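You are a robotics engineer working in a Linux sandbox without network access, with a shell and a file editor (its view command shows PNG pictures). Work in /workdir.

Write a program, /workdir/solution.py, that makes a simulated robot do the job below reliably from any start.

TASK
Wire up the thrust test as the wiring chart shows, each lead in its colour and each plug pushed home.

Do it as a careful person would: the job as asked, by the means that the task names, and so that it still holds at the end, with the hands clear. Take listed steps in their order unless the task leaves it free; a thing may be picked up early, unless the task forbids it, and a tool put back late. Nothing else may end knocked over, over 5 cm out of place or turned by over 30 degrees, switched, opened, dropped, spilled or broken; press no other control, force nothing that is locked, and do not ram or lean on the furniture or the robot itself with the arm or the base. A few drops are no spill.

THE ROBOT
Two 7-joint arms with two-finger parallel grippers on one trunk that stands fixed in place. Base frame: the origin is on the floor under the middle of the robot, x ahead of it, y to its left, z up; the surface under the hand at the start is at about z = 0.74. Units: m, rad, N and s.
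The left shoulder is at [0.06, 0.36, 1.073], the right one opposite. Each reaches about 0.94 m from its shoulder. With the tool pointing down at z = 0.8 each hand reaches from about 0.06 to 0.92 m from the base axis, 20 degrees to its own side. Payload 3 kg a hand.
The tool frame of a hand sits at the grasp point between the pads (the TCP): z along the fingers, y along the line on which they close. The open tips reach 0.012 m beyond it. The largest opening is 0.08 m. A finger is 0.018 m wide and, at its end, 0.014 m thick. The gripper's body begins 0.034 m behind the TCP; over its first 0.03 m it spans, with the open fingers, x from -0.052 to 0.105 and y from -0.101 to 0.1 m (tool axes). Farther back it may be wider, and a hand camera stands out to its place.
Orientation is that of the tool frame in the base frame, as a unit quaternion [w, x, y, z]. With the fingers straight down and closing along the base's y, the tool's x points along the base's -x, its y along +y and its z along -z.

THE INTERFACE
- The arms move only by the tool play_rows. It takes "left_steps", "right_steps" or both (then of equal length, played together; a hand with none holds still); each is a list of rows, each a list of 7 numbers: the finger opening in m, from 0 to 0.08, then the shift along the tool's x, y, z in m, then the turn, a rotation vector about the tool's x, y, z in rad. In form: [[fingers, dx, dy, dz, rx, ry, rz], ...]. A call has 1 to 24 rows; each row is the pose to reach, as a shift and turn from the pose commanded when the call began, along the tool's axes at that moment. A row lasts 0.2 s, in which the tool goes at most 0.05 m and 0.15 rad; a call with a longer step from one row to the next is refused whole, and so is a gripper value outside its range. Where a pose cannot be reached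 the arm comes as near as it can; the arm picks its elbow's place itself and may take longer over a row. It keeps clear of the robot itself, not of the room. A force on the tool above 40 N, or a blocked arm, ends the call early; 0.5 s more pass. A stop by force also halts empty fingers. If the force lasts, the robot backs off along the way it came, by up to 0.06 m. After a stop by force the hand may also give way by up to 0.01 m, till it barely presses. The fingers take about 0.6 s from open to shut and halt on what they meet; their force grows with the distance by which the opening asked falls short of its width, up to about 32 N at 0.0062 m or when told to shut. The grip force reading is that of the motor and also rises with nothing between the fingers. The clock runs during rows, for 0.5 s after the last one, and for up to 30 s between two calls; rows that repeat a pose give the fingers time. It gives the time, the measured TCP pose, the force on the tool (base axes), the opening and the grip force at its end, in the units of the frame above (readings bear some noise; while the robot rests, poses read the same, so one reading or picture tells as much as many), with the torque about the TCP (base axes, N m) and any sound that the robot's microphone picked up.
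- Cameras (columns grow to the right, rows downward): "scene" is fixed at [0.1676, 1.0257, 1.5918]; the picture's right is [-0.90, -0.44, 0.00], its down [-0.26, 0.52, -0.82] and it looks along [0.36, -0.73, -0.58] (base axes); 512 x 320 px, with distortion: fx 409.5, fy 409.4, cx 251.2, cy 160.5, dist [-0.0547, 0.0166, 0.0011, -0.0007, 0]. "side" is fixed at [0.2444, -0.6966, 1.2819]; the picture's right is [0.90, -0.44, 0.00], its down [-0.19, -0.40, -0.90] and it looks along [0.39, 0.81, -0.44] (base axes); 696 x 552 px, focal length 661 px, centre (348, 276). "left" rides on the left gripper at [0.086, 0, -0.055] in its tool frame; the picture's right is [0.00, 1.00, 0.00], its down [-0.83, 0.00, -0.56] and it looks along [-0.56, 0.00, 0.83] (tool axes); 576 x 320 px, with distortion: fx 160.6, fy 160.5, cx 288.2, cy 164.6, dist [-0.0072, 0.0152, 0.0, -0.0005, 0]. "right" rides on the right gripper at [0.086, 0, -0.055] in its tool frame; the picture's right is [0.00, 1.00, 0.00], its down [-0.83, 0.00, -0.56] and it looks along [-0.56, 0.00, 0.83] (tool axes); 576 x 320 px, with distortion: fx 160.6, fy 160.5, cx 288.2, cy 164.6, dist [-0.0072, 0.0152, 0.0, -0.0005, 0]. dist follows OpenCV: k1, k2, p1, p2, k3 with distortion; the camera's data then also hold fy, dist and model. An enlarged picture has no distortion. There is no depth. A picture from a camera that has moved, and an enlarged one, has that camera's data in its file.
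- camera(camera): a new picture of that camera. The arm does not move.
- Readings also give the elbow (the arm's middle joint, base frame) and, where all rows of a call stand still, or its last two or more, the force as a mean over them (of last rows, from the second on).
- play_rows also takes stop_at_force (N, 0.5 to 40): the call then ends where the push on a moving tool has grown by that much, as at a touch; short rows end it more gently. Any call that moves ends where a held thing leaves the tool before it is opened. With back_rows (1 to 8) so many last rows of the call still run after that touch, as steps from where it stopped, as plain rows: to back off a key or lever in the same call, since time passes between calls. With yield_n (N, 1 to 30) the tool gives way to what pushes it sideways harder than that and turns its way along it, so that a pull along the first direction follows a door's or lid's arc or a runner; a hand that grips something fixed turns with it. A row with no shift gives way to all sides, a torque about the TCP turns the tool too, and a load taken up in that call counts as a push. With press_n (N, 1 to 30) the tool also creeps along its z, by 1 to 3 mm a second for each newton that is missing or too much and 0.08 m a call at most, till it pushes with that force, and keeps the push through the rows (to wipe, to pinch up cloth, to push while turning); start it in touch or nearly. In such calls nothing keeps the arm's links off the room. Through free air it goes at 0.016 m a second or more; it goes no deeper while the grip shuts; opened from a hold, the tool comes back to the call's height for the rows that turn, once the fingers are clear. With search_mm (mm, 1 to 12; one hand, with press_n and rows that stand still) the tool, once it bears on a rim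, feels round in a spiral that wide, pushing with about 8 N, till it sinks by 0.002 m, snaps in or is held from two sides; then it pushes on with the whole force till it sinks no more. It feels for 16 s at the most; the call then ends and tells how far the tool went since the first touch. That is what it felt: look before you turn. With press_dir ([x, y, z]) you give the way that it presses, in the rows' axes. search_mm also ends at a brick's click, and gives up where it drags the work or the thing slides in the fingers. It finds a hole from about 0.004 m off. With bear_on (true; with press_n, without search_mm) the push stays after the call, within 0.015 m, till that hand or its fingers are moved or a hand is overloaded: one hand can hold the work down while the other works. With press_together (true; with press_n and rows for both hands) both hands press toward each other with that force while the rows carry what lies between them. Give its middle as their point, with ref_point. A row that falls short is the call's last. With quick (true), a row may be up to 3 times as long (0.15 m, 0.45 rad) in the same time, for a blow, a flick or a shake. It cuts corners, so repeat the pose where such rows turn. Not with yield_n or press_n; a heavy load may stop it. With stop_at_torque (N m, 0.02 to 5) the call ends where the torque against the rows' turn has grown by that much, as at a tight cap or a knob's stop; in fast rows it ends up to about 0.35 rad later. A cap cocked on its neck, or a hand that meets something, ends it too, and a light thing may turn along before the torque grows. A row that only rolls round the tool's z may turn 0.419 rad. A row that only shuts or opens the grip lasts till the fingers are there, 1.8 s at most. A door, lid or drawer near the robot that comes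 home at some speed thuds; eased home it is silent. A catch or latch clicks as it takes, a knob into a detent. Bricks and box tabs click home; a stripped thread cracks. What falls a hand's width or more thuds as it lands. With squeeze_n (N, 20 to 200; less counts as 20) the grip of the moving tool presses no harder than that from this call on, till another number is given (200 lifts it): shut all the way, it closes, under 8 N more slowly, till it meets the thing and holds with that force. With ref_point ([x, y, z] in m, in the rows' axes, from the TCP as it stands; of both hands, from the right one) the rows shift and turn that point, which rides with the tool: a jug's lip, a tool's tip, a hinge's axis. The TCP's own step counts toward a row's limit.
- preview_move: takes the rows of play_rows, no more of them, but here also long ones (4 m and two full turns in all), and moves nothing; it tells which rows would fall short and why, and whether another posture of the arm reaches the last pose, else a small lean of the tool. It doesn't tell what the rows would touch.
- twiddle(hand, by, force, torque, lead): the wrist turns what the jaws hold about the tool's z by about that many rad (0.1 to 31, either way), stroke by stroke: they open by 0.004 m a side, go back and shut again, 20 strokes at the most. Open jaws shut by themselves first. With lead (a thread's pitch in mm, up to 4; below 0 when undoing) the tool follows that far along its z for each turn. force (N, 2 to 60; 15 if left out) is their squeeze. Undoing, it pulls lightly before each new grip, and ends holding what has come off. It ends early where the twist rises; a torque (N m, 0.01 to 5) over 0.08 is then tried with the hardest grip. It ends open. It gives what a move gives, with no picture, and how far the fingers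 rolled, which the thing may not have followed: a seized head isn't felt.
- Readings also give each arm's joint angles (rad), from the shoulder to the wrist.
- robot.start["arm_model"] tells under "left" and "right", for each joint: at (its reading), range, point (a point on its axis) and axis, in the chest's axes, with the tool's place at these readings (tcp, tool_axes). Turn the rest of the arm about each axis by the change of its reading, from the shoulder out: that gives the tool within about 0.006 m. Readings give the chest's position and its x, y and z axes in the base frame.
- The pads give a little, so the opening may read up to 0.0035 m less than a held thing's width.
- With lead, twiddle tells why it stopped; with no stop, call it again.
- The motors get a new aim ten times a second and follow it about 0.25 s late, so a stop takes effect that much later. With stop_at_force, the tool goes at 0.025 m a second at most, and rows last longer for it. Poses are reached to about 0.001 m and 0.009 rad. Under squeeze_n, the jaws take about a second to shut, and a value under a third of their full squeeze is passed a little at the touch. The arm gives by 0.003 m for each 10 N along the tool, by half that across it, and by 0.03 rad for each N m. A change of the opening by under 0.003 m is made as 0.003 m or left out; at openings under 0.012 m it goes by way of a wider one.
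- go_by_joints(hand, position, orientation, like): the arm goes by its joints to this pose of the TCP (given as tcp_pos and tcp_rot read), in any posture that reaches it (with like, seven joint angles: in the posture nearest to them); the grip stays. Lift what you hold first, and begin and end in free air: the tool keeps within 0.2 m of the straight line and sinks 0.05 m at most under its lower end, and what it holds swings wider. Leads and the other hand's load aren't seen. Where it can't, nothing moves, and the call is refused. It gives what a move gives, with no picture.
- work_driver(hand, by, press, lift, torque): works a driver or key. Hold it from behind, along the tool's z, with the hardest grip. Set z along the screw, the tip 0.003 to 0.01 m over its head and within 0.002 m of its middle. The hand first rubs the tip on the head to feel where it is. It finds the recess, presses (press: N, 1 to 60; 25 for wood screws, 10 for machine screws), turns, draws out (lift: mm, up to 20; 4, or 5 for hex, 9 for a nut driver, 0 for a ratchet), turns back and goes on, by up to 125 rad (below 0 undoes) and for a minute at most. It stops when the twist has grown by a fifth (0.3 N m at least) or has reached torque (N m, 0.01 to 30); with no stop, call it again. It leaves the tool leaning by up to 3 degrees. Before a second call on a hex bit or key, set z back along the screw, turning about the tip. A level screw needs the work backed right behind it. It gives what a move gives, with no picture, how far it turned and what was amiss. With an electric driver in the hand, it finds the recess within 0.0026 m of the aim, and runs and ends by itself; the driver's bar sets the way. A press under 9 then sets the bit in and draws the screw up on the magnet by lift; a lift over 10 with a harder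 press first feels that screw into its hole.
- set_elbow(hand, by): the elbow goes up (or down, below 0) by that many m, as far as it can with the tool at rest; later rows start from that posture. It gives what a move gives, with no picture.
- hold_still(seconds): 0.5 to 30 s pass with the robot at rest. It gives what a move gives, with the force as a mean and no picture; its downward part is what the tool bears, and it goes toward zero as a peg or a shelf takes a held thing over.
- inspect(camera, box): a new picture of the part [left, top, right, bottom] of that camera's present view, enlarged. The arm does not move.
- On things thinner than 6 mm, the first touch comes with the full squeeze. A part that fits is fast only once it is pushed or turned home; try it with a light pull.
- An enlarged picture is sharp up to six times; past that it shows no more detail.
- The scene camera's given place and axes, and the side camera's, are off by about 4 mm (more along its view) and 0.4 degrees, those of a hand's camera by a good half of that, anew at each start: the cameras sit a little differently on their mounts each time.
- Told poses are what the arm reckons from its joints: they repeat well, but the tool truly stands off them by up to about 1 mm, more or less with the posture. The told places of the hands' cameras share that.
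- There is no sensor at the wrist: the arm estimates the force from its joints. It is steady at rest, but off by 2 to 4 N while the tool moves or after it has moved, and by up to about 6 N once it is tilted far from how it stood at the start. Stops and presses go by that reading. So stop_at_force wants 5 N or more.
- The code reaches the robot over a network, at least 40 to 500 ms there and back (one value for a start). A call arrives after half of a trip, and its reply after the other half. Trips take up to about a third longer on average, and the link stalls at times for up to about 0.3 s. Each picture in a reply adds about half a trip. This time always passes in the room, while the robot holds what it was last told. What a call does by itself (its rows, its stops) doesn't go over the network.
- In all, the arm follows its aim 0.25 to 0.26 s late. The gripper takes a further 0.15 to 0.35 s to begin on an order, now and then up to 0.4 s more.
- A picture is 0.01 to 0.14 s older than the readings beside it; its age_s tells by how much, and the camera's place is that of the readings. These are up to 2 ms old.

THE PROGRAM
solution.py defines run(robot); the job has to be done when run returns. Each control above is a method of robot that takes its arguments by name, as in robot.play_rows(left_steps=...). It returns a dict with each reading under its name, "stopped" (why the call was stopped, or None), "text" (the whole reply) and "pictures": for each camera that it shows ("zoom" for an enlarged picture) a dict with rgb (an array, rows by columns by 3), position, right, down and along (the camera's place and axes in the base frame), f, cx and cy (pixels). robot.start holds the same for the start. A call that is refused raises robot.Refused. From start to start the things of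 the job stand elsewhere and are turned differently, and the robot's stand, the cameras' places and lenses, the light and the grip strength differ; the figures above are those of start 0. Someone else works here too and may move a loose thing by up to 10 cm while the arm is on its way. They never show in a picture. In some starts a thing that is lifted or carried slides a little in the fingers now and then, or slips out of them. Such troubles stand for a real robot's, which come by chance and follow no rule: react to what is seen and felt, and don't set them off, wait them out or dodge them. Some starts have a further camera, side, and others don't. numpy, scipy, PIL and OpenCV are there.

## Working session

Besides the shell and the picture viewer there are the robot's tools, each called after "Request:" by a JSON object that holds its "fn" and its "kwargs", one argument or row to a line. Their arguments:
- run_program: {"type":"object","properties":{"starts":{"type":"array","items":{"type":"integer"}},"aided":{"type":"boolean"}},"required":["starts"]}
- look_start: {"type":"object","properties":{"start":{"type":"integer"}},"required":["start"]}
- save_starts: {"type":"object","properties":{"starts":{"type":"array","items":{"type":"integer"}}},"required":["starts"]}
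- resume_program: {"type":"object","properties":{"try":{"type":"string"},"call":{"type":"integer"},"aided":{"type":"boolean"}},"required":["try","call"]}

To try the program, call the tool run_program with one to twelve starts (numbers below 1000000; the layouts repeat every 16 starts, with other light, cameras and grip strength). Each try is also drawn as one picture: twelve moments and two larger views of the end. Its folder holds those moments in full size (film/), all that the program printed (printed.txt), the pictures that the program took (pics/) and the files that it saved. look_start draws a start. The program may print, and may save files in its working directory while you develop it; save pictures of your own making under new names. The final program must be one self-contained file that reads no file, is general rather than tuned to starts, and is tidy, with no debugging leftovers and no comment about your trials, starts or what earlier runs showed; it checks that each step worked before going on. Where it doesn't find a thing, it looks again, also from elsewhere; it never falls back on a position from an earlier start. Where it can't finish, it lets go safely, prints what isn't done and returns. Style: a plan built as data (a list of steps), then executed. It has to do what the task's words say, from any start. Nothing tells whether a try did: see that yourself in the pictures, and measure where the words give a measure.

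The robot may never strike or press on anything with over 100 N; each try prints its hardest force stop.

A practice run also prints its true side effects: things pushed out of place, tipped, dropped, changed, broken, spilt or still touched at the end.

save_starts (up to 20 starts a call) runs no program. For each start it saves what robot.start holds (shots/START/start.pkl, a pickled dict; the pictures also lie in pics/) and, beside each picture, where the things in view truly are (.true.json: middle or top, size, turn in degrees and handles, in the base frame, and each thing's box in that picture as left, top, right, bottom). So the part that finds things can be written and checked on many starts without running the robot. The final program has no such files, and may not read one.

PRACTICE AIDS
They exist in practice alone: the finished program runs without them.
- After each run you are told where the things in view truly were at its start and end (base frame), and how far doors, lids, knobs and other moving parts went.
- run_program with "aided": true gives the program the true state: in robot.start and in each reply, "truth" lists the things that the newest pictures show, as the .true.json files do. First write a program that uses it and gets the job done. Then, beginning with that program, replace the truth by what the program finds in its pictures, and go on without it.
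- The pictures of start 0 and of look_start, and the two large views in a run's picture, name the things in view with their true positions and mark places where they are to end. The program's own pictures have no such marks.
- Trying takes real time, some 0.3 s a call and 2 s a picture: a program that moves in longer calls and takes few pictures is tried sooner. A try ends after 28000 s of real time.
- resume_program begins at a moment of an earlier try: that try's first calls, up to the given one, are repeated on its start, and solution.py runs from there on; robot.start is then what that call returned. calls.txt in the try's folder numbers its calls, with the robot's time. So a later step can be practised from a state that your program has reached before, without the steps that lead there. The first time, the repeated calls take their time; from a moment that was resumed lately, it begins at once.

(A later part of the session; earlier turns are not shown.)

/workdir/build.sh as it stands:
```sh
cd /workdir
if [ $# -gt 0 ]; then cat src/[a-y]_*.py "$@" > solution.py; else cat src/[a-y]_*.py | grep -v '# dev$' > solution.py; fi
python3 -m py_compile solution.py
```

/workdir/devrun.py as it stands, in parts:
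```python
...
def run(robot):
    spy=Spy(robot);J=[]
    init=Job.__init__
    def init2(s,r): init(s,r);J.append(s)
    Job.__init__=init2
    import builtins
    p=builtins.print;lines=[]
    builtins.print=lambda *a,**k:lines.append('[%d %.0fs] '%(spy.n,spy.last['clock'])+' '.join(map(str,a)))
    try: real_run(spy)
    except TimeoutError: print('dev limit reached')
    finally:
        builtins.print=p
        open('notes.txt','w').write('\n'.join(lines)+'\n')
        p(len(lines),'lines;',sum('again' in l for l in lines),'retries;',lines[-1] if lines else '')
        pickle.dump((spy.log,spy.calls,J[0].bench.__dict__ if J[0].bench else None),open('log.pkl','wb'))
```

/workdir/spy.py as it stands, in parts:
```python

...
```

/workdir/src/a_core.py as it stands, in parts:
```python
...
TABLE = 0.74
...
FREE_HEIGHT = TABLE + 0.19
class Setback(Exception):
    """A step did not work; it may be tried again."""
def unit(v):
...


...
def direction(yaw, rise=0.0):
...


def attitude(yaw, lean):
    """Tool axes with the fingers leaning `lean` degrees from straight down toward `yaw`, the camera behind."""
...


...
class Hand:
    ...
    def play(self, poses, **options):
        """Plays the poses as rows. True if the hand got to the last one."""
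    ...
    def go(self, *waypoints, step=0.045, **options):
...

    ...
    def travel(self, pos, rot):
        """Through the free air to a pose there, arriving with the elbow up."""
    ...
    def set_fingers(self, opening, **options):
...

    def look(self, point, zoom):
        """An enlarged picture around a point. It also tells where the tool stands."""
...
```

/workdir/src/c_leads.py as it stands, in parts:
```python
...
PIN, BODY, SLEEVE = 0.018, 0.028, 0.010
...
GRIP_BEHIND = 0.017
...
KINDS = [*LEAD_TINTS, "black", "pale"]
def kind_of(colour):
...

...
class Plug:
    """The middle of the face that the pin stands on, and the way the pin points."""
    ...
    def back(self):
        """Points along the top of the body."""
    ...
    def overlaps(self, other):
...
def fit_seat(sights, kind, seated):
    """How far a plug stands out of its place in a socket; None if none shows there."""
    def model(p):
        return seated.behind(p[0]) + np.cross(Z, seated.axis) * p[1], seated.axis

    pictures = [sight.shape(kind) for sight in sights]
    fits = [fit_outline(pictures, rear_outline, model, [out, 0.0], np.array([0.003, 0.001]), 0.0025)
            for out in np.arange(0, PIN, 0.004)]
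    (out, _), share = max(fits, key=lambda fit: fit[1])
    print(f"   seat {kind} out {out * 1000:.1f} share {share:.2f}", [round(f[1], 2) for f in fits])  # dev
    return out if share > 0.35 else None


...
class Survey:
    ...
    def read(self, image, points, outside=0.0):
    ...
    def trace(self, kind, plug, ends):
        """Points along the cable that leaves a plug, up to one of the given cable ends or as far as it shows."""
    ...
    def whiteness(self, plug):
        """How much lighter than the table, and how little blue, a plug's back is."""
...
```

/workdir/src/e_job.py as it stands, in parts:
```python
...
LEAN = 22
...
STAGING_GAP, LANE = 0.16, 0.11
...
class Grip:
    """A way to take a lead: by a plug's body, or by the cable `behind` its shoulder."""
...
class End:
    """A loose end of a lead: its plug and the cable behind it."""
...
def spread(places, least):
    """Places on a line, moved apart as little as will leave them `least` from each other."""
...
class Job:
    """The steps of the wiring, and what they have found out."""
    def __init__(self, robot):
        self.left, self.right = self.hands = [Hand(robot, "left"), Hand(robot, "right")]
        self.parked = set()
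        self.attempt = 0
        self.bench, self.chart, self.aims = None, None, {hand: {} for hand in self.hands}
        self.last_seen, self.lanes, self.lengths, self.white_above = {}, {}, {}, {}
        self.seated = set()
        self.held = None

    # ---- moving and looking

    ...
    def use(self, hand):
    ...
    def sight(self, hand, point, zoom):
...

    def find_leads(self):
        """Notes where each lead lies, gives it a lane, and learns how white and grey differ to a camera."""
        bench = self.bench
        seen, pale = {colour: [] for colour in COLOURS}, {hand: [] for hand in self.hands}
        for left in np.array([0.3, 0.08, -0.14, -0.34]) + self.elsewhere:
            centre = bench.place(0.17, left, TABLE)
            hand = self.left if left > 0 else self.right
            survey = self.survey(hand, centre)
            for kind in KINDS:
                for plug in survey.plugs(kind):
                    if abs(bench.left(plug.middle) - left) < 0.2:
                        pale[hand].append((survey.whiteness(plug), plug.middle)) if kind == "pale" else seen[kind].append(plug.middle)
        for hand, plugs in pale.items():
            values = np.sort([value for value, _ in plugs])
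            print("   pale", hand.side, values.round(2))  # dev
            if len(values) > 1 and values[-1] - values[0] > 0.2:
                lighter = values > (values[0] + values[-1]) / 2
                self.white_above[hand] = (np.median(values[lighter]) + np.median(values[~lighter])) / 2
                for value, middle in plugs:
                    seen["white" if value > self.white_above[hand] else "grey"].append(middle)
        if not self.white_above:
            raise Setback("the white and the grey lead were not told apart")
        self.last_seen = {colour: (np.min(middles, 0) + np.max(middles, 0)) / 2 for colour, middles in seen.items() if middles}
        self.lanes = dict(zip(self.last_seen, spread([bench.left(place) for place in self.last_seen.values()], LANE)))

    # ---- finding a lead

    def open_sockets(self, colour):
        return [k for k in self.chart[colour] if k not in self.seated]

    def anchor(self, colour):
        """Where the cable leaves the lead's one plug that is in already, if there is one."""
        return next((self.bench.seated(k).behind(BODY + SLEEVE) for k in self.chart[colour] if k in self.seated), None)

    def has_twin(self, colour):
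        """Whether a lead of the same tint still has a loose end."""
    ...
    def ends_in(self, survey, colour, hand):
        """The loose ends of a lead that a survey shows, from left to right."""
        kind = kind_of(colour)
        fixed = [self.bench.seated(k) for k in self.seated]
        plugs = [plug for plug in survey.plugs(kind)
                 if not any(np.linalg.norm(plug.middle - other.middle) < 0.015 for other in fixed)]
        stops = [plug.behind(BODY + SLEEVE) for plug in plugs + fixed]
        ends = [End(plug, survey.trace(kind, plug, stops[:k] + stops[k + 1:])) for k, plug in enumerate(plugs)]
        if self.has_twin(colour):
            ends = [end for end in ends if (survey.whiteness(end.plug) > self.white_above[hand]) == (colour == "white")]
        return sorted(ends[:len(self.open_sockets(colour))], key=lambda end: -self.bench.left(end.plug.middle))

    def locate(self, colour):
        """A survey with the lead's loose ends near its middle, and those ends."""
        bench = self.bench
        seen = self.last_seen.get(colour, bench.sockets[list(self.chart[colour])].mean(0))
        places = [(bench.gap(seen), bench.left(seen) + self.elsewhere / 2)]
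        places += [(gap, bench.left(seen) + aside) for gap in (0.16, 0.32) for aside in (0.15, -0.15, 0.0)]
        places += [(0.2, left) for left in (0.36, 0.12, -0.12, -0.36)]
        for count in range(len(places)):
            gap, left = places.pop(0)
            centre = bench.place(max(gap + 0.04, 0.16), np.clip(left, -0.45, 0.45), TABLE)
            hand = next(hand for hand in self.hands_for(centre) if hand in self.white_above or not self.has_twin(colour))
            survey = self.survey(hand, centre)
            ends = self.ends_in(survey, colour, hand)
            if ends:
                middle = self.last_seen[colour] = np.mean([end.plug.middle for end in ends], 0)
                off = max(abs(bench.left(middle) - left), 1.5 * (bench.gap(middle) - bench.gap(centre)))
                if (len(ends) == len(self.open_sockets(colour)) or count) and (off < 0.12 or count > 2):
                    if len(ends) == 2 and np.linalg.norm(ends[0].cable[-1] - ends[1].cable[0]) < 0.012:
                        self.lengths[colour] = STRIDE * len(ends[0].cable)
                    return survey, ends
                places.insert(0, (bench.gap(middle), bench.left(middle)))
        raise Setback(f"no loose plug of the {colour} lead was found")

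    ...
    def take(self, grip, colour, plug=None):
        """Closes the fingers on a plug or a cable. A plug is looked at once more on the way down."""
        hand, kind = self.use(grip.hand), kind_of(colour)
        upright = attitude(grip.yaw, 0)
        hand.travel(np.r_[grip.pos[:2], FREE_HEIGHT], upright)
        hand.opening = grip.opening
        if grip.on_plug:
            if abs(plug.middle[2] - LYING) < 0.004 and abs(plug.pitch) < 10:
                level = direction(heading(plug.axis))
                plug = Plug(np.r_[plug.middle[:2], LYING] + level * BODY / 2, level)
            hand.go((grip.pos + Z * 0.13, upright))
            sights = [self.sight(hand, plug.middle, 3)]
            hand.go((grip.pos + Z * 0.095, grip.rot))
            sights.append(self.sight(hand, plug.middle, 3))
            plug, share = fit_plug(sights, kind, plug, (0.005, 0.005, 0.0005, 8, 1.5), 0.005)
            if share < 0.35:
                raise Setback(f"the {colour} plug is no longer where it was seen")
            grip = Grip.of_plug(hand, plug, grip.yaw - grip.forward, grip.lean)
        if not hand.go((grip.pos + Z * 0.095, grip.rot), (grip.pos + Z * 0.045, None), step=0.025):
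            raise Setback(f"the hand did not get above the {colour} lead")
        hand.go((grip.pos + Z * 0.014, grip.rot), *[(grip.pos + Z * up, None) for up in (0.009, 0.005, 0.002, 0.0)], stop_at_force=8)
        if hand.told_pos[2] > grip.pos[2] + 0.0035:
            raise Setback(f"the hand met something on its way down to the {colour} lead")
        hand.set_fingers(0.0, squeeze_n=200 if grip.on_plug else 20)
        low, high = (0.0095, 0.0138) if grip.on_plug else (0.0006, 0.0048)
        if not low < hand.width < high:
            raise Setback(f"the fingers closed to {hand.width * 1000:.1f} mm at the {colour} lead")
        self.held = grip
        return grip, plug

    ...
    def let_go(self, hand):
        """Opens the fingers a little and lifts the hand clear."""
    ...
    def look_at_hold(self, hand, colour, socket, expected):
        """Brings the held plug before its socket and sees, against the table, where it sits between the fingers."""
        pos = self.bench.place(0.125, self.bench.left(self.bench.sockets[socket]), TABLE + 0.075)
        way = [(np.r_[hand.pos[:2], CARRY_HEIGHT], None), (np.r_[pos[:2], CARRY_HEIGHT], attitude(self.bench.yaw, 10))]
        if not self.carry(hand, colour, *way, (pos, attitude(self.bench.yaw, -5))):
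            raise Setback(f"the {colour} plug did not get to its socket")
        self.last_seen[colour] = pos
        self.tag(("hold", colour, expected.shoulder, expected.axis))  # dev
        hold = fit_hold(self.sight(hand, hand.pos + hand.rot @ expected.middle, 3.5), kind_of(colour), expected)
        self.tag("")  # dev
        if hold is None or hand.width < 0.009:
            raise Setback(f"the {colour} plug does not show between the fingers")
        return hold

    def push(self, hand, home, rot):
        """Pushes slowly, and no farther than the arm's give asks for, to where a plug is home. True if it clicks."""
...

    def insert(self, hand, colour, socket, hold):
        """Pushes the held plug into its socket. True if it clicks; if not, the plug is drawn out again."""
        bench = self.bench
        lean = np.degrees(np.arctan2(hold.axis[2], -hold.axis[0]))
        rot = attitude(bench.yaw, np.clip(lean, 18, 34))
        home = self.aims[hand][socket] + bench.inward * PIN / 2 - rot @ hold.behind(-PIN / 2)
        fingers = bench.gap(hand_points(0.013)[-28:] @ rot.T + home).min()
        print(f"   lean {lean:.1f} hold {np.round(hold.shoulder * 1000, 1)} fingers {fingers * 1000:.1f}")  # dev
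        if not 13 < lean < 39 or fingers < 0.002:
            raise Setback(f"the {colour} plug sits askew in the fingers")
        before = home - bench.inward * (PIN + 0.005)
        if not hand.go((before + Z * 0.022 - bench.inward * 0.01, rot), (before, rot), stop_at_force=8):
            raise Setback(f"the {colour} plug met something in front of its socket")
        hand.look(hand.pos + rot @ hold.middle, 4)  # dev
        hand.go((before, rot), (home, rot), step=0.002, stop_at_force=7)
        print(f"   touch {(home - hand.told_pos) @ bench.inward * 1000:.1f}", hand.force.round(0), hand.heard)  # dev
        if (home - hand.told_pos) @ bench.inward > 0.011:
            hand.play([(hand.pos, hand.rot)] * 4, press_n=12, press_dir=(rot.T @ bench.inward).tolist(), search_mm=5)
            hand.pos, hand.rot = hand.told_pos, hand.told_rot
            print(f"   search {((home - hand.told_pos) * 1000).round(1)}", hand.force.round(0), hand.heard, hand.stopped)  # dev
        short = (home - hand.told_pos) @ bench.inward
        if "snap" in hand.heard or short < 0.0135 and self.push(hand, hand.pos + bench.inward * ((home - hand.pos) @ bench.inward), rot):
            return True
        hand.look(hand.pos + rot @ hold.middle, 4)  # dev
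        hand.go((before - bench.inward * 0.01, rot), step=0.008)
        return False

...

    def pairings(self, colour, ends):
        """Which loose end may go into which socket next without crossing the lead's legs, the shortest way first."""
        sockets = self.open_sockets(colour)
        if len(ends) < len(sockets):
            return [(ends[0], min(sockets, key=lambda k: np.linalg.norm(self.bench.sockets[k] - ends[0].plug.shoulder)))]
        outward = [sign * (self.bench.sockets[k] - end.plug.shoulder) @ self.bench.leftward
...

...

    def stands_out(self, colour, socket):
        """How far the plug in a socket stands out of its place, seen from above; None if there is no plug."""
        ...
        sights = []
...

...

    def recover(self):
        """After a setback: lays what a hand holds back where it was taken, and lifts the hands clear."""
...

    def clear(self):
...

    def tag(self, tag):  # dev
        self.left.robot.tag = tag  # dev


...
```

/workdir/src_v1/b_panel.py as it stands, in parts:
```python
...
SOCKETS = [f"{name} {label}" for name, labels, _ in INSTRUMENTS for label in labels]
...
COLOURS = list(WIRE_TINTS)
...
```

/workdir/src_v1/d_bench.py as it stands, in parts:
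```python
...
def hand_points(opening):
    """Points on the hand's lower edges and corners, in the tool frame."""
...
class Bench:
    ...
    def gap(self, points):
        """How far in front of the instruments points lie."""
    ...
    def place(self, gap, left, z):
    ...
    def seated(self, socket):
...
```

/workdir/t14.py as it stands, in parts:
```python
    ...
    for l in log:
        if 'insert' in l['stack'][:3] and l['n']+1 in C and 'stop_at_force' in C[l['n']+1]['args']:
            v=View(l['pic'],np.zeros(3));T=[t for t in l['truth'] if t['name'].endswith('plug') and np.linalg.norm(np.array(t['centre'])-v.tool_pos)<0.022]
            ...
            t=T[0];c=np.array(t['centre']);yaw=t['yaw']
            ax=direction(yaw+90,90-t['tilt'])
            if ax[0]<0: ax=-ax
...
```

```bash
cd /workdir && python3 - <<'EOF'
p='/workdir/src/e_job.py';s=open(p).read()
def rep(a,b):
    global s
    assert s.count(a)==1,(s.count(a),a)
    s=s.replace(a,b)
def block(start,end,new):
    global s
    i=s.index(start);j=s.index(end,i) if end else len(s)
    s=s[:i]+new+s[j:]
block('    def find_leads(self):','    # ---- finding a lead','''    def learn_white(self, hand, values):
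        """Sets the line between grey and white for a camera, from the whiteness of three or four plugs."""
        values = np.sort(values)
        if len(values) == 4 or len(values) == 3 and hand not in self.white_above:
            split = 2 if len(values) == 4 else 1 + int(np.argmax(np.diff(values)))
            if values[split] - values[split - 1] > 0.1:
                self.white_above[hand] = 0.4 * values[split - 1] + 0.6 * values[split]

    def find_leads(self):
        """Notes where each lead lies, and gives it a lane."""
        bench = self.bench
        seen, pale = {colour: [] for colour in COLOURS}, {hand: [] for hand in self.hands}
        for left in np.array([0.3, 0.1, -0.1, -0.3]) + self.elsewhere:
            hand = self.left if left > 0 else self.right
            survey = self.survey(hand, bench.place(0.17, left, TABLE))
            for kind in KINDS:
                for plug in survey.plugs(kind):
                    if kind != "pale":
                        seen[kind].append(plug.middle)
                    elif not any(plug.overlaps(other) for _, other in pale[hand]):
                        pale[hand].append((survey.whiteness(plug), plug))
        for hand, plugs in pale.items():
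            self.learn_white(hand, [value for value, _ in plugs])
            print("   pale", hand.side, np.round([value for value, _ in plugs], 2))  # dev
            for value, plug in plugs if hand in self.white_above else []:
                seen["white" if value > self.white_above[hand] else "grey"].append(plug.middle)
        if not self.white_above:
            raise Setback("the white and the grey lead were not told apart")
        self.last_seen = {colour: (np.min(middles, 0) + np.max(middles, 0)) / 2 for colour, middles in seen.items() if middles}
        self.lanes = dict(zip(self.last_seen, spread([bench.left(place) for place in self.last_seen.values()], LANE)))

''')
block('        fixed = [self.bench.seated(k) for k in self.seated]','    def locate(','''        fixed = [self.bench.seated(k) for k in range(len(SOCKETS))]
        plugs = [plug for plug in survey.plugs(kind)
                 if not any(np.linalg.norm(plug.middle - other.middle) < 0.02 for other in fixed)]
        stops = [plug.behind(BODY + SLEEVE) for plug in plugs + fixed]
        ends = [End(plug, survey.trace(kind, plug, stops[:k] + stops[k + 1:])) for k, plug in enumerate(plugs)]
        if self.has_twin(colour):
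            values = [survey.whiteness(plug) for plug in plugs]
            self.learn_white(hand, values)
            print("   pale", np.round(values, 2), round(self.white_above[hand], 2))  # dev
            ends = [end for end, value in zip(ends, values) if (value > self.white_above[hand]) == (colour == "white")]
        return sorted(ends[:len(self.open_sockets(colour))], key=lambda end: -self.bench.left(end.plug.middle))

''')
rep('''        low, high = (0.0095, 0.0138) if grip.on_plug else (0.0006, 0.0048)
''','''        low, high = (0.0095, 0.0138) if grip.on_plug else (0.0006, 0.009 if grip.behind < BODY + 2 * SLEEVE else 0.0048)
''')
rep('''        self.held = grip
        return grip, plug''','''        self.held, self.checked = grip, False
        return grip, plug''')
rep("        self.held = None\n\n    # ---- moving","        self.held, self.checked = None, False\n\n    # ---- moving")
rep('''        pos = self.bench.place(0.125, self.bench.left(self.bench.sockets[socket]), TABLE + 0.075)
''','''        left = self.bench.left(0.6 * self.bench.sockets[socket] + 0.4 * self.bench.sockets[list(self.chart[colour])].mean(0))
        pos = self.bench.place(0.16, left, TABLE + 0.072)
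''')
block('    def insert(self','    def pairings(','''    def enter(self, hand, colour, socket, hold):
        """Puts the held plug's pin into its socket. Gives the hand's pose with the plug home, or None if the pin missed."""
        bench = self.bench
        lean = np.degrees(np.arctan2(hold.axis[2], -hold.axis[0]))
        rot = attitude(bench.yaw, np.clip(lean, 18, 34))
        home = self.aims[hand][socket] + bench.inward * PIN / 2 - rot @ hold.behind(-PIN / 2)
        fingers = bench.gap(hand_points(0.013)[-28:] @ rot.T + home).min()
        print(f"   lean {lean:.1f} hold {np.round(hold.shoulder * 1000, 1)} fingers {fingers * 1000:.1f}")  # dev
        if not 13 < lean < 39 or fingers < 0.002:
            raise Setback(f"the {colour} plug sits askew in the fingers")
        before = home - bench.inward * (PIN + 0.005)
        if not hand.go((before + Z * 0.025 - bench.inward * 0.02, rot), (before, rot), stop_at_force=8):
            raise Setback(f"the {colour} plug met something in front of its socket")
        hand.look(hand.pos + rot @ hold.middle, 4)  # dev
        hand.go((before, rot), (home, rot), step=0.002, stop_at_force=7)
        print(f"   touch {(home - hand.told_pos) @ bench.inward * 1000:.1f}", hand.force.round(0), hand.heard)  # dev
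        if (home - hand.told_pos) @ bench.inward > 0.011:
            hand.play([(hand.pos, hand.rot)] * 4, press_n=12, press_dir=(rot.T @ bench.inward).tolist(), search_mm=5)
            hand.pos, hand.rot = hand.told_pos, hand.told_rot
            print(f"   search {((home - hand.told_pos) * 1000).round(1)}", hand.force.round(0), hand.heard, bool(hand.stopped))  # dev
        short = (home - hand.pos) @ bench.inward
        if short < 0.0135 and np.linalg.norm(hand.pos + bench.inward * short - home) < 0.0045 and hand.width > 0.009:
            return hand.pos + bench.inward * short, rot
        hand.go((before - bench.inward * 0.015, rot), step=0.008)
        return None

    def carry_in(self, grip, colour, plug, socket):
        """Takes a plug to its socket and pushes it in; if it does not click, it is pushed once more from behind."""
        grip, plug = self.take(grip, colour, plug)
        hand = grip.hand
        along = unit(hand.rot.T @ direction(grip.yaw, plug.pitch) * [1, 0, 1])
        expected = Plug(hand.rot.T @ (grip.point - hand.pos) * [1, 0, 1] + along * GRIP_BEHIND, along)
        for _ in range(2):
            home = self.enter(hand, colour, socket, self.look_at_hold(hand, colour, socket, expected))
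            if home:
                clicked = "snap" in hand.heard or self.push(hand, *home)
                self.let_go(hand)
                self.last_seen[colour] = self.bench.seated(socket).behind(0.1)
                if not (clicked or self.make_sure(colour, socket)):
                    raise Setback(f"the {colour} plug did not stay in {SOCKETS[socket]}")
                return self.seated.add(socket)
        raise Setback(f"the {colour} plug missed {SOCKETS[socket]}")

''')
block('    def stands_out(','    def recover(','''    def stands_out(self, hand, colour, socket, aside):
        """How far the plug in a socket stands out of its place, seen from above; None if no plug shows there."""
        bench, plug = self.bench, Plug(self.aims[hand][socket], self.bench.inward)
        rot, sights = attitude(bench.yaw, 5), []
        for left in bench.left(plug.shoulder) + np.array([aside, -aside]):
            pos = bench.place(0.0, left, FREE_HEIGHT)
            hand.go((pos, rot)) if np.linalg.norm(pos - hand.pos) < 0.15 else hand.travel(pos, rot)
            sights.append(self.sight(hand, plug.behind(BODY), 3))
        return fit_seat(sights, kind_of(colour), plug)

    def make_sure(self, colour, socket):
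        """Whether a plug is seen to be home. One that stands out is taken by its sleeve and pushed on its back."""
        bench = self.bench
        hand = self.use(max((hand for hand in self.hands if socket in self.aims[hand]),
                            key=lambda hand: hand.arm.sign * bench.sockets[socket, 1]))
        for aside in (0.035, 0.015, 0.055):
            out = self.stands_out(hand, colour, socket, aside)
            if out is not None and out < 0.0028:
                return True
            if out is not None:
                behind = BODY + 0.014
                grip = Grip(hand, self.aims[hand][socket] - bench.inward * (out + behind), bench.yaw, bench.yaw, LEAN, behind)
                self.take(grip, colour)
                self.held = None
                hand.set_fingers(0.0, squeeze_n=200)
                print(f"   sleeve {hand.width}")  # dev
                clicked = self.push(hand, grip.pos + bench.inward * (out + 0.002), grip.rot)
                self.let_go(hand)
                if clicked:
                    return True
        return False

    def check(self):
        """Looks at every plug that went in, unless nothing was touched since the last look."""
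        colours = {socket: colour for colour in COLOURS for socket in self.chart[colour]}
        for socket in [] if self.checked else sorted(self.seated):
            if not self.make_sure(colours[socket], socket):
                self.seated.remove(socket)
        self.checked = True

''')
block('    def tag(self',None,'''    def left_undone(self):
        if not self.chart:
            return ["no lead is plugged in"]
        return [f"the {colour} lead is not plugged into {SOCKETS[k]}" for colour in COLOURS for k in self.open_sockets(colour)]
  # dev
    def tag(self, tag):  # dev
        self.left.robot.tag = tag  # dev


@dataclass
class Step:
    """A step of the job, how often it is tried, and whether the job ends if it fails."""
    action: object
    arguments: tuple = ()
    tries: int = 3
    vital: bool = False


WIRING = [*[Step(Job.wire, (colour,), tries=4) for colour in ("grey", "white", "yellow", "blue", "black", "red", "green")],
          Step(Job.check)]
PLAN = [
    *[Step(Job.calibrate, (side,), tries=5, vital=True) for side in ("right", "left")],
    Step(Job.find_instruments, tries=5, vital=True),
    *[Step(Job.measure_sockets, (side,), tries=5, vital=True) for side in ("right", "left")],
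    Step(Job.study_chart, tries=8, vital=True),
    Step(Job.find_leads, tries=5, vital=True),
    *[Step(Job.pull_back, (colour,)) for colour in ("grey", "blue", "white", "yellow", "red", "green", "black")],
    *WIRING * 3,
]


def carry_out(job, step, refused):
    """Tries a step until it works or its tries are used up."""
    for job.attempt in range(step.tries):
        try:
            step.action(job, *step.arguments)
            return True
        except (Setback, refused) as setback:
            print(f"Setback: {setback}.")
            job.recover()
    return False


def run(robot):
    job = Job(robot)
    for step in PLAN:
        if not carry_out(job, step, robot.Refused) and step.vital:
            break
    job.clear()
    undone = job.left_undone()
    print("Not done: " + "; ".join(undone) + "." if undone else "All plugs are home.")
''')
open(p,'w').write(s)
p='/workdir/src/c_leads.py';s=open(p).read()
rep("return out if share > 0.35 else None","return out if share > 0.42 else None")
open(p,'w').write(s)
EOF
sed -i "s/sum('again' in l/sum('Setback' in l/" devrun.py
sed -i "s/'insert' in l\['stack'\]\[:3\]/'enter' in l['stack'][:3]/; s/ax=direction(yaw+90,90-t\['tilt'\])/ax=direction(0,t['tilt']-90)/" t14.py
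cat > exp4.py <<'EOF'


PLAN = PLAN[:7] + [Step(Job.pull_back, (c,)) for c in ("grey", "black")] + [Step(Job.wire, (c,), tries=2) for c in ("grey", "black")] + [Step(Job.check)]
strong = Job.push
def weak(self, hand, home, rot):
    if hand.width < 0.009:
        return strong(self, hand, home, rot)
    hand.go((home, rot), step=0.001, stop_at_force=8)
    print(f"   weak {(home - hand.told_pos) @ self.bench.inward * 1000:.1f}", hand.force.round(0), hand.heard)
    return "snap" in hand.heard
Job.push = weak
EOF
bash build.sh exp4.py spy.py devrun.py
```

```text
(no output)
```

Request:
{"fn": "run_program", "kwargs": {
  "starts": [3,21,42,63],
  "aided": true
}}

```text
start 3: the program ran to its end; ended at 767 s after 472 calls; force stops 0; side effects: none; picture: runs/012_start3/film.png
truly, at the start (base frame, m): black lead middle [0.651, 0.309, 0.743]; black plug middle [0.726, 0.371, 0.746], turned -65.0 degrees; black plug middle [0.747, 0.324, 0.746], turned -65.0 degrees; green lead middle [0.613, 0.226, 0.742]; green plug middle [0.71, 0.273, 0.746], turned -78.0 degrees; green plug middle [0.72, 0.222, 0.746], turned -78.0 degrees; red lead middle [0.671, 0.148, 0.743]; red plug middle [0.763, 0.179, 0.746], turned -87.0 degrees; red plug middle [0.766, 0.127, 0.746], turned -87.0 degrees; yellow lead middle [0.654, 0.075, 0.742]; yellow plug middle [0.754, 0.055, 0.746], turned -116.0 degrees; yellow plug middle [0.732, 0.008, 0.746], turned -116.0 degrees; white lead middle [0.637, -0.067, 0.742]; white plug middle [0.751, -0.052, 0.746], turned -96.0 degrees; white plug middle [0.745, -0.104, 0.746], turned -96.0 degrees; blue lead middle [0.639, -0.196, 0.743]
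truly, at the end (base frame, m): black lead middle [0.71, 0.264, 0.763]; black plug middle [0.795, 0.333, 0.779], turned -91.0 degrees; black plug middle [0.8, 0.209, 0.78], turned -90.0 degrees; green lead middle [0.613, 0.226, 0.742]; green plug middle [0.71, 0.273, 0.746], turned -78.0 degrees; green plug middle [0.72, 0.222, 0.746], turned -78.0 degrees; red lead middle [0.671, 0.147, 0.743]; red plug middle [0.763, 0.179, 0.746], turned -87.0 degrees; red plug middle [0.766, 0.127, 0.746], turned -87.0 degrees; yellow lead middle [0.654, 0.075, 0.742]; yellow plug middle [0.754, 0.055, 0.746], turned -116.0 degrees; yellow plug middle [0.735, 0.015, 0.747], turned -110.0 degrees; white lead middle [0.73, -0.011, 0.743]; white plug middle [0.802, -0.084, 0.747], turned -172.0 degrees; white plug middle [0.784, -0.104, 0.747], turned -125.0 degrees; blue lead middle [0.644, -0.194, 0.743]
85 lines; 3 retries; [472 767s] Not done: the red lead is not plugged into supply +; the red lead is not plugged into controller +; the black lead is not plugged into supply -; the yellow lead is not plugged into controller U; the yellow lead is not plugged into stand U; the green lead is not plugged into controller V; the green lead is not plugged into stand W; the blue lead is not plugged into controller W; the blue lead is not plugged into stand V; the white lead is not plugged into controller SIG; the white lead is not plugged into console SIG.

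start 21: the program ran to its end; ended at 662 s after 427 calls; force stops 0; side effects: none; picture: runs/012_start21/film.png
truly, at the start (base frame, m): black lead middle [0.573, 0.358, 0.743]; black plug middle [0.669, 0.372, 0.746], turned -97.0 degrees; black plug middle [0.663, 0.32, 0.746], turned -97.0 degrees; green lead middle [0.575, 0.211, 0.742]; green plug middle [0.67, 0.259, 0.746], turned -77.0 degrees; green plug middle [0.682, 0.208, 0.746], turned -77.0 degrees; red lead middle [0.657, 0.177, 0.744]; red plug middle [0.755, 0.197, 0.746], turned -104.0 degrees; red plug middle [0.742, 0.147, 0.746], turned -104.0 degrees; yellow lead middle [0.615, 0.001, 0.742]; yellow plug middle [0.706, 0.054, 0.746], turned -70.0 degrees; yellow plug middle [0.715, 0.004, 0.746], turned -74.0 degrees; white lead middle [0.621, -0.072, 0.742]; white plug middle [0.731, -0.04, 0.746], turned -84.0 degrees; white plug middle [0.735, -0.091, 0.746], turned -87.0 degrees; blue lead middle [0.607, -0.136, 0.744]
truly, at the end (base frame, m): black lead middle [0.712, 0.267, 0.765]; black plug middle [0.8, 0.333, 0.78], turned -89.0 degrees; black plug middle [0.8, 0.209, 0.78], turned -90.0 degrees; green lead middle [0.575, 0.211, 0.742]; green plug middle [0.67, 0.259, 0.747], turned -77.0 degrees; green plug middle [0.682, 0.208, 0.746], turned -77.0 degrees; red lead middle [0.657, 0.177, 0.744]; red plug middle [0.755, 0.197, 0.746], turned -104.0 degrees; red plug middle [0.742, 0.147, 0.746], turned -104.0 degrees; yellow lead middle [0.615, 0.001, 0.742]; yellow plug middle [0.706, 0.054, 0.746], turned -70.0 degrees; yellow plug middle [0.715, 0.004, 0.746], turned -74.0 degrees; white lead middle [0.473, -0.125, 0.742]; white plug middle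 [0.581, -0.077, 0.746], turned -75.0 degrees; white plug middle [0.573, -0.095, 0.746], turned -61.0 degrees; blue lead middle [0.583, -0.151, 0.743]
85 lines; 2 retries; [427 662s] Not done: the red lead is not plugged into supply +; the red lead is not plugged into controller +; the yellow lead is not plugged into controller U; the yellow lead is not plugged into stand U; the green lead is not plugged into controller V; the green lead is not plugged into stand W; the blue lead is not plugged into controller W; the blue lead is not plugged into stand V; the white lead is not plugged into controller SIG; the white lead is not plugged into console SIG; the grey lead is not plugged into console LOAD.

start 42: the program ran to its end; ended at 639 s after 373 calls; force stops 0; side effects: none; picture: runs/012_start42/film.png
truly, at the start (base frame, m): black lead middle [0.6, 0.328, 0.743]; black plug middle [0.678, 0.385, 0.746], turned -69.0 degrees; black plug middle [0.697, 0.337, 0.746], turned -69.0 degrees; green lead middle [0.514, 0.206, 0.742]; green plug middle [0.601, 0.269, 0.746], turned -68.0 degrees; green plug middle [0.62, 0.22, 0.746], turned -68.0 degrees; red lead middle [0.555, 0.116, 0.743]; red plug middle [0.644, 0.156, 0.746], turned -80.0 degrees; red plug middle [0.644, 0.129, 0.747], turned -60.0 degrees; yellow lead middle [0.623, 0.063, 0.745]; yellow plug middle [0.722, 0.059, 0.746], turned -104.0 degrees; yellow plug middle [0.711, 0.008, 0.746], turned -111.0 degrees; white lead middle [0.523, -0.062, 0.742]; white plug middle [0.639, -0.041, 0.746], turned -85.0 degrees; white plug middle [0.628, -0.056, 0.746], turned -77.0 degrees; blue lead middle [0.572, -0.129, 0.743]
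truly, at the end (base frame, m): black lead middle [0.662, 0.264, 0.767]; black plug middle [0.75, 0.333, 0.78], turned -90.0 degrees; black plug middle [0.75, 0.209, 0.78], turned -90.0 degrees; green lead middle [0.516, 0.206, 0.742]; green plug middle [0.605, 0.269, 0.747], turned -66.0 degrees; green plug middle [0.62, 0.22, 0.747], turned -68.0 degrees; red lead middle [0.555, 0.116, 0.743]; red plug middle [0.644, 0.156, 0.746], turned -80.0 degrees; red plug middle [0.644, 0.129, 0.747], turned -60.0 degrees; yellow lead middle [0.623, 0.063, 0.745]; yellow plug middle [0.722, 0.059, 0.746], turned -104.0 degrees; yellow plug middle [0.711, 0.008, 0.746], turned -111.0 degrees; white lead middle [0.523, -0.062, 0.742]; white plug middle [0.639, -0.041, 0.746], turned -85.0 degrees; white plug middle [0.628, -0.056, 0.746], turned -77.0 degrees; blue lead middle [0.572, -0.129, 0.743]
69 lines; 2 retries; [373 639s] Not done: the red lead is not plugged into supply +; the red lead is not plugged into controller +; the yellow lead is not plugged into controller U; the yellow lead is not plugged into stand U; the green lead is not plugged into controller V; the green lead is not plugged into stand W; the blue lead is not plugged into controller W; the blue lead is not plugged into stand V; the white lead is not plugged into controller SIG; the white lead is not plugged into console SIG; the grey lead is not plugged into stand LOAD; the grey lead is not plugged into console LOAD.

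start 63: the program ran to its end; ended at 696 s after 420 calls; force stops 0; side effects: none; picture: runs/012_start63/film.png
truly, at the start (base frame, m): black lead middle [0.639, 0.312, 0.743]; black plug middle [0.723, 0.36, 0.746], turned -75.0 degrees; black plug middle [0.736, 0.31, 0.746], turned -75.0 degrees; green lead middle [0.571, 0.251, 0.742]; green plug middle [0.677, 0.264, 0.746], turned -97.0 degrees; green plug middle [0.671, 0.213, 0.746], turned -97.0 degrees; red lead middle [0.67, 0.118, 0.743]; red plug middle [0.758, 0.159, 0.746], turned -81.0 degrees; red plug middle [0.767, 0.107, 0.746], turned -81.0 degrees; yellow lead middle [0.57, 0.011, 0.742]; yellow plug middle [0.667, 0.045, 0.746], turned -86.0 degrees; yellow plug middle [0.671, -0.007, 0.746], turned -86.0 degrees; white lead middle [0.628, -0.101, 0.742]; white plug middle [0.734, -0.058, 0.746], turned -81.0 degrees; white plug middle [0.742, -0.11, 0.746], turned -81.0 degrees; blue lead middle [0.662, -0.159, 0.744]
truly, at the end (base frame, m): black lead middle [0.712, 0.266, 0.766]; black plug middle [0.8, 0.333, 0.78], turned -90.0 degrees; black plug middle [0.8, 0.209, 0.78], turned -90.0 degrees; green lead middle [0.571, 0.251, 0.742]; green plug middle [0.677, 0.264, 0.747], turned -95.0 degrees; green plug middle [0.671, 0.213, 0.746], turned -97.0 degrees; red lead middle [0.67, 0.118, 0.743]; red plug middle [0.758, 0.159, 0.746], turned -81.0 degrees; red plug middle [0.767, 0.107, 0.746], turned -81.0 degrees; yellow lead middle [0.57, 0.011, 0.742]; yellow plug middle [0.667, 0.045, 0.746], turned -86.0 degrees; yellow plug middle [0.671, -0.007, 0.746], turned -86.0 degrees; white lead middle [0.628, -0.101, 0.742]; white plug middle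 [0.734, -0.058, 0.746], turned -81.0 degrees; white plug middle [0.742, -0.11, 0.746], turned -82.0 degrees; blue lead middle [0.527, -0.158, 0.751]
74 lines; 3 retries; [420 696s] Not done: the red lead is not plugged into supply +; the red lead is not plugged into controller +; the yellow lead is not plugged into controller U; the yellow lead is not plugged into stand U; the green lead is not plugged into controller V; the green lead is not plugged into stand W; the blue lead is not plugged into controller W; the blue lead is not plugged into stand V; the white lead is not plugged into controller SIG; the white lead is not plugged into console SIG; the grey lead is not plugged into stand LOAD; the grey lead is not plugged into console LOAD.
```

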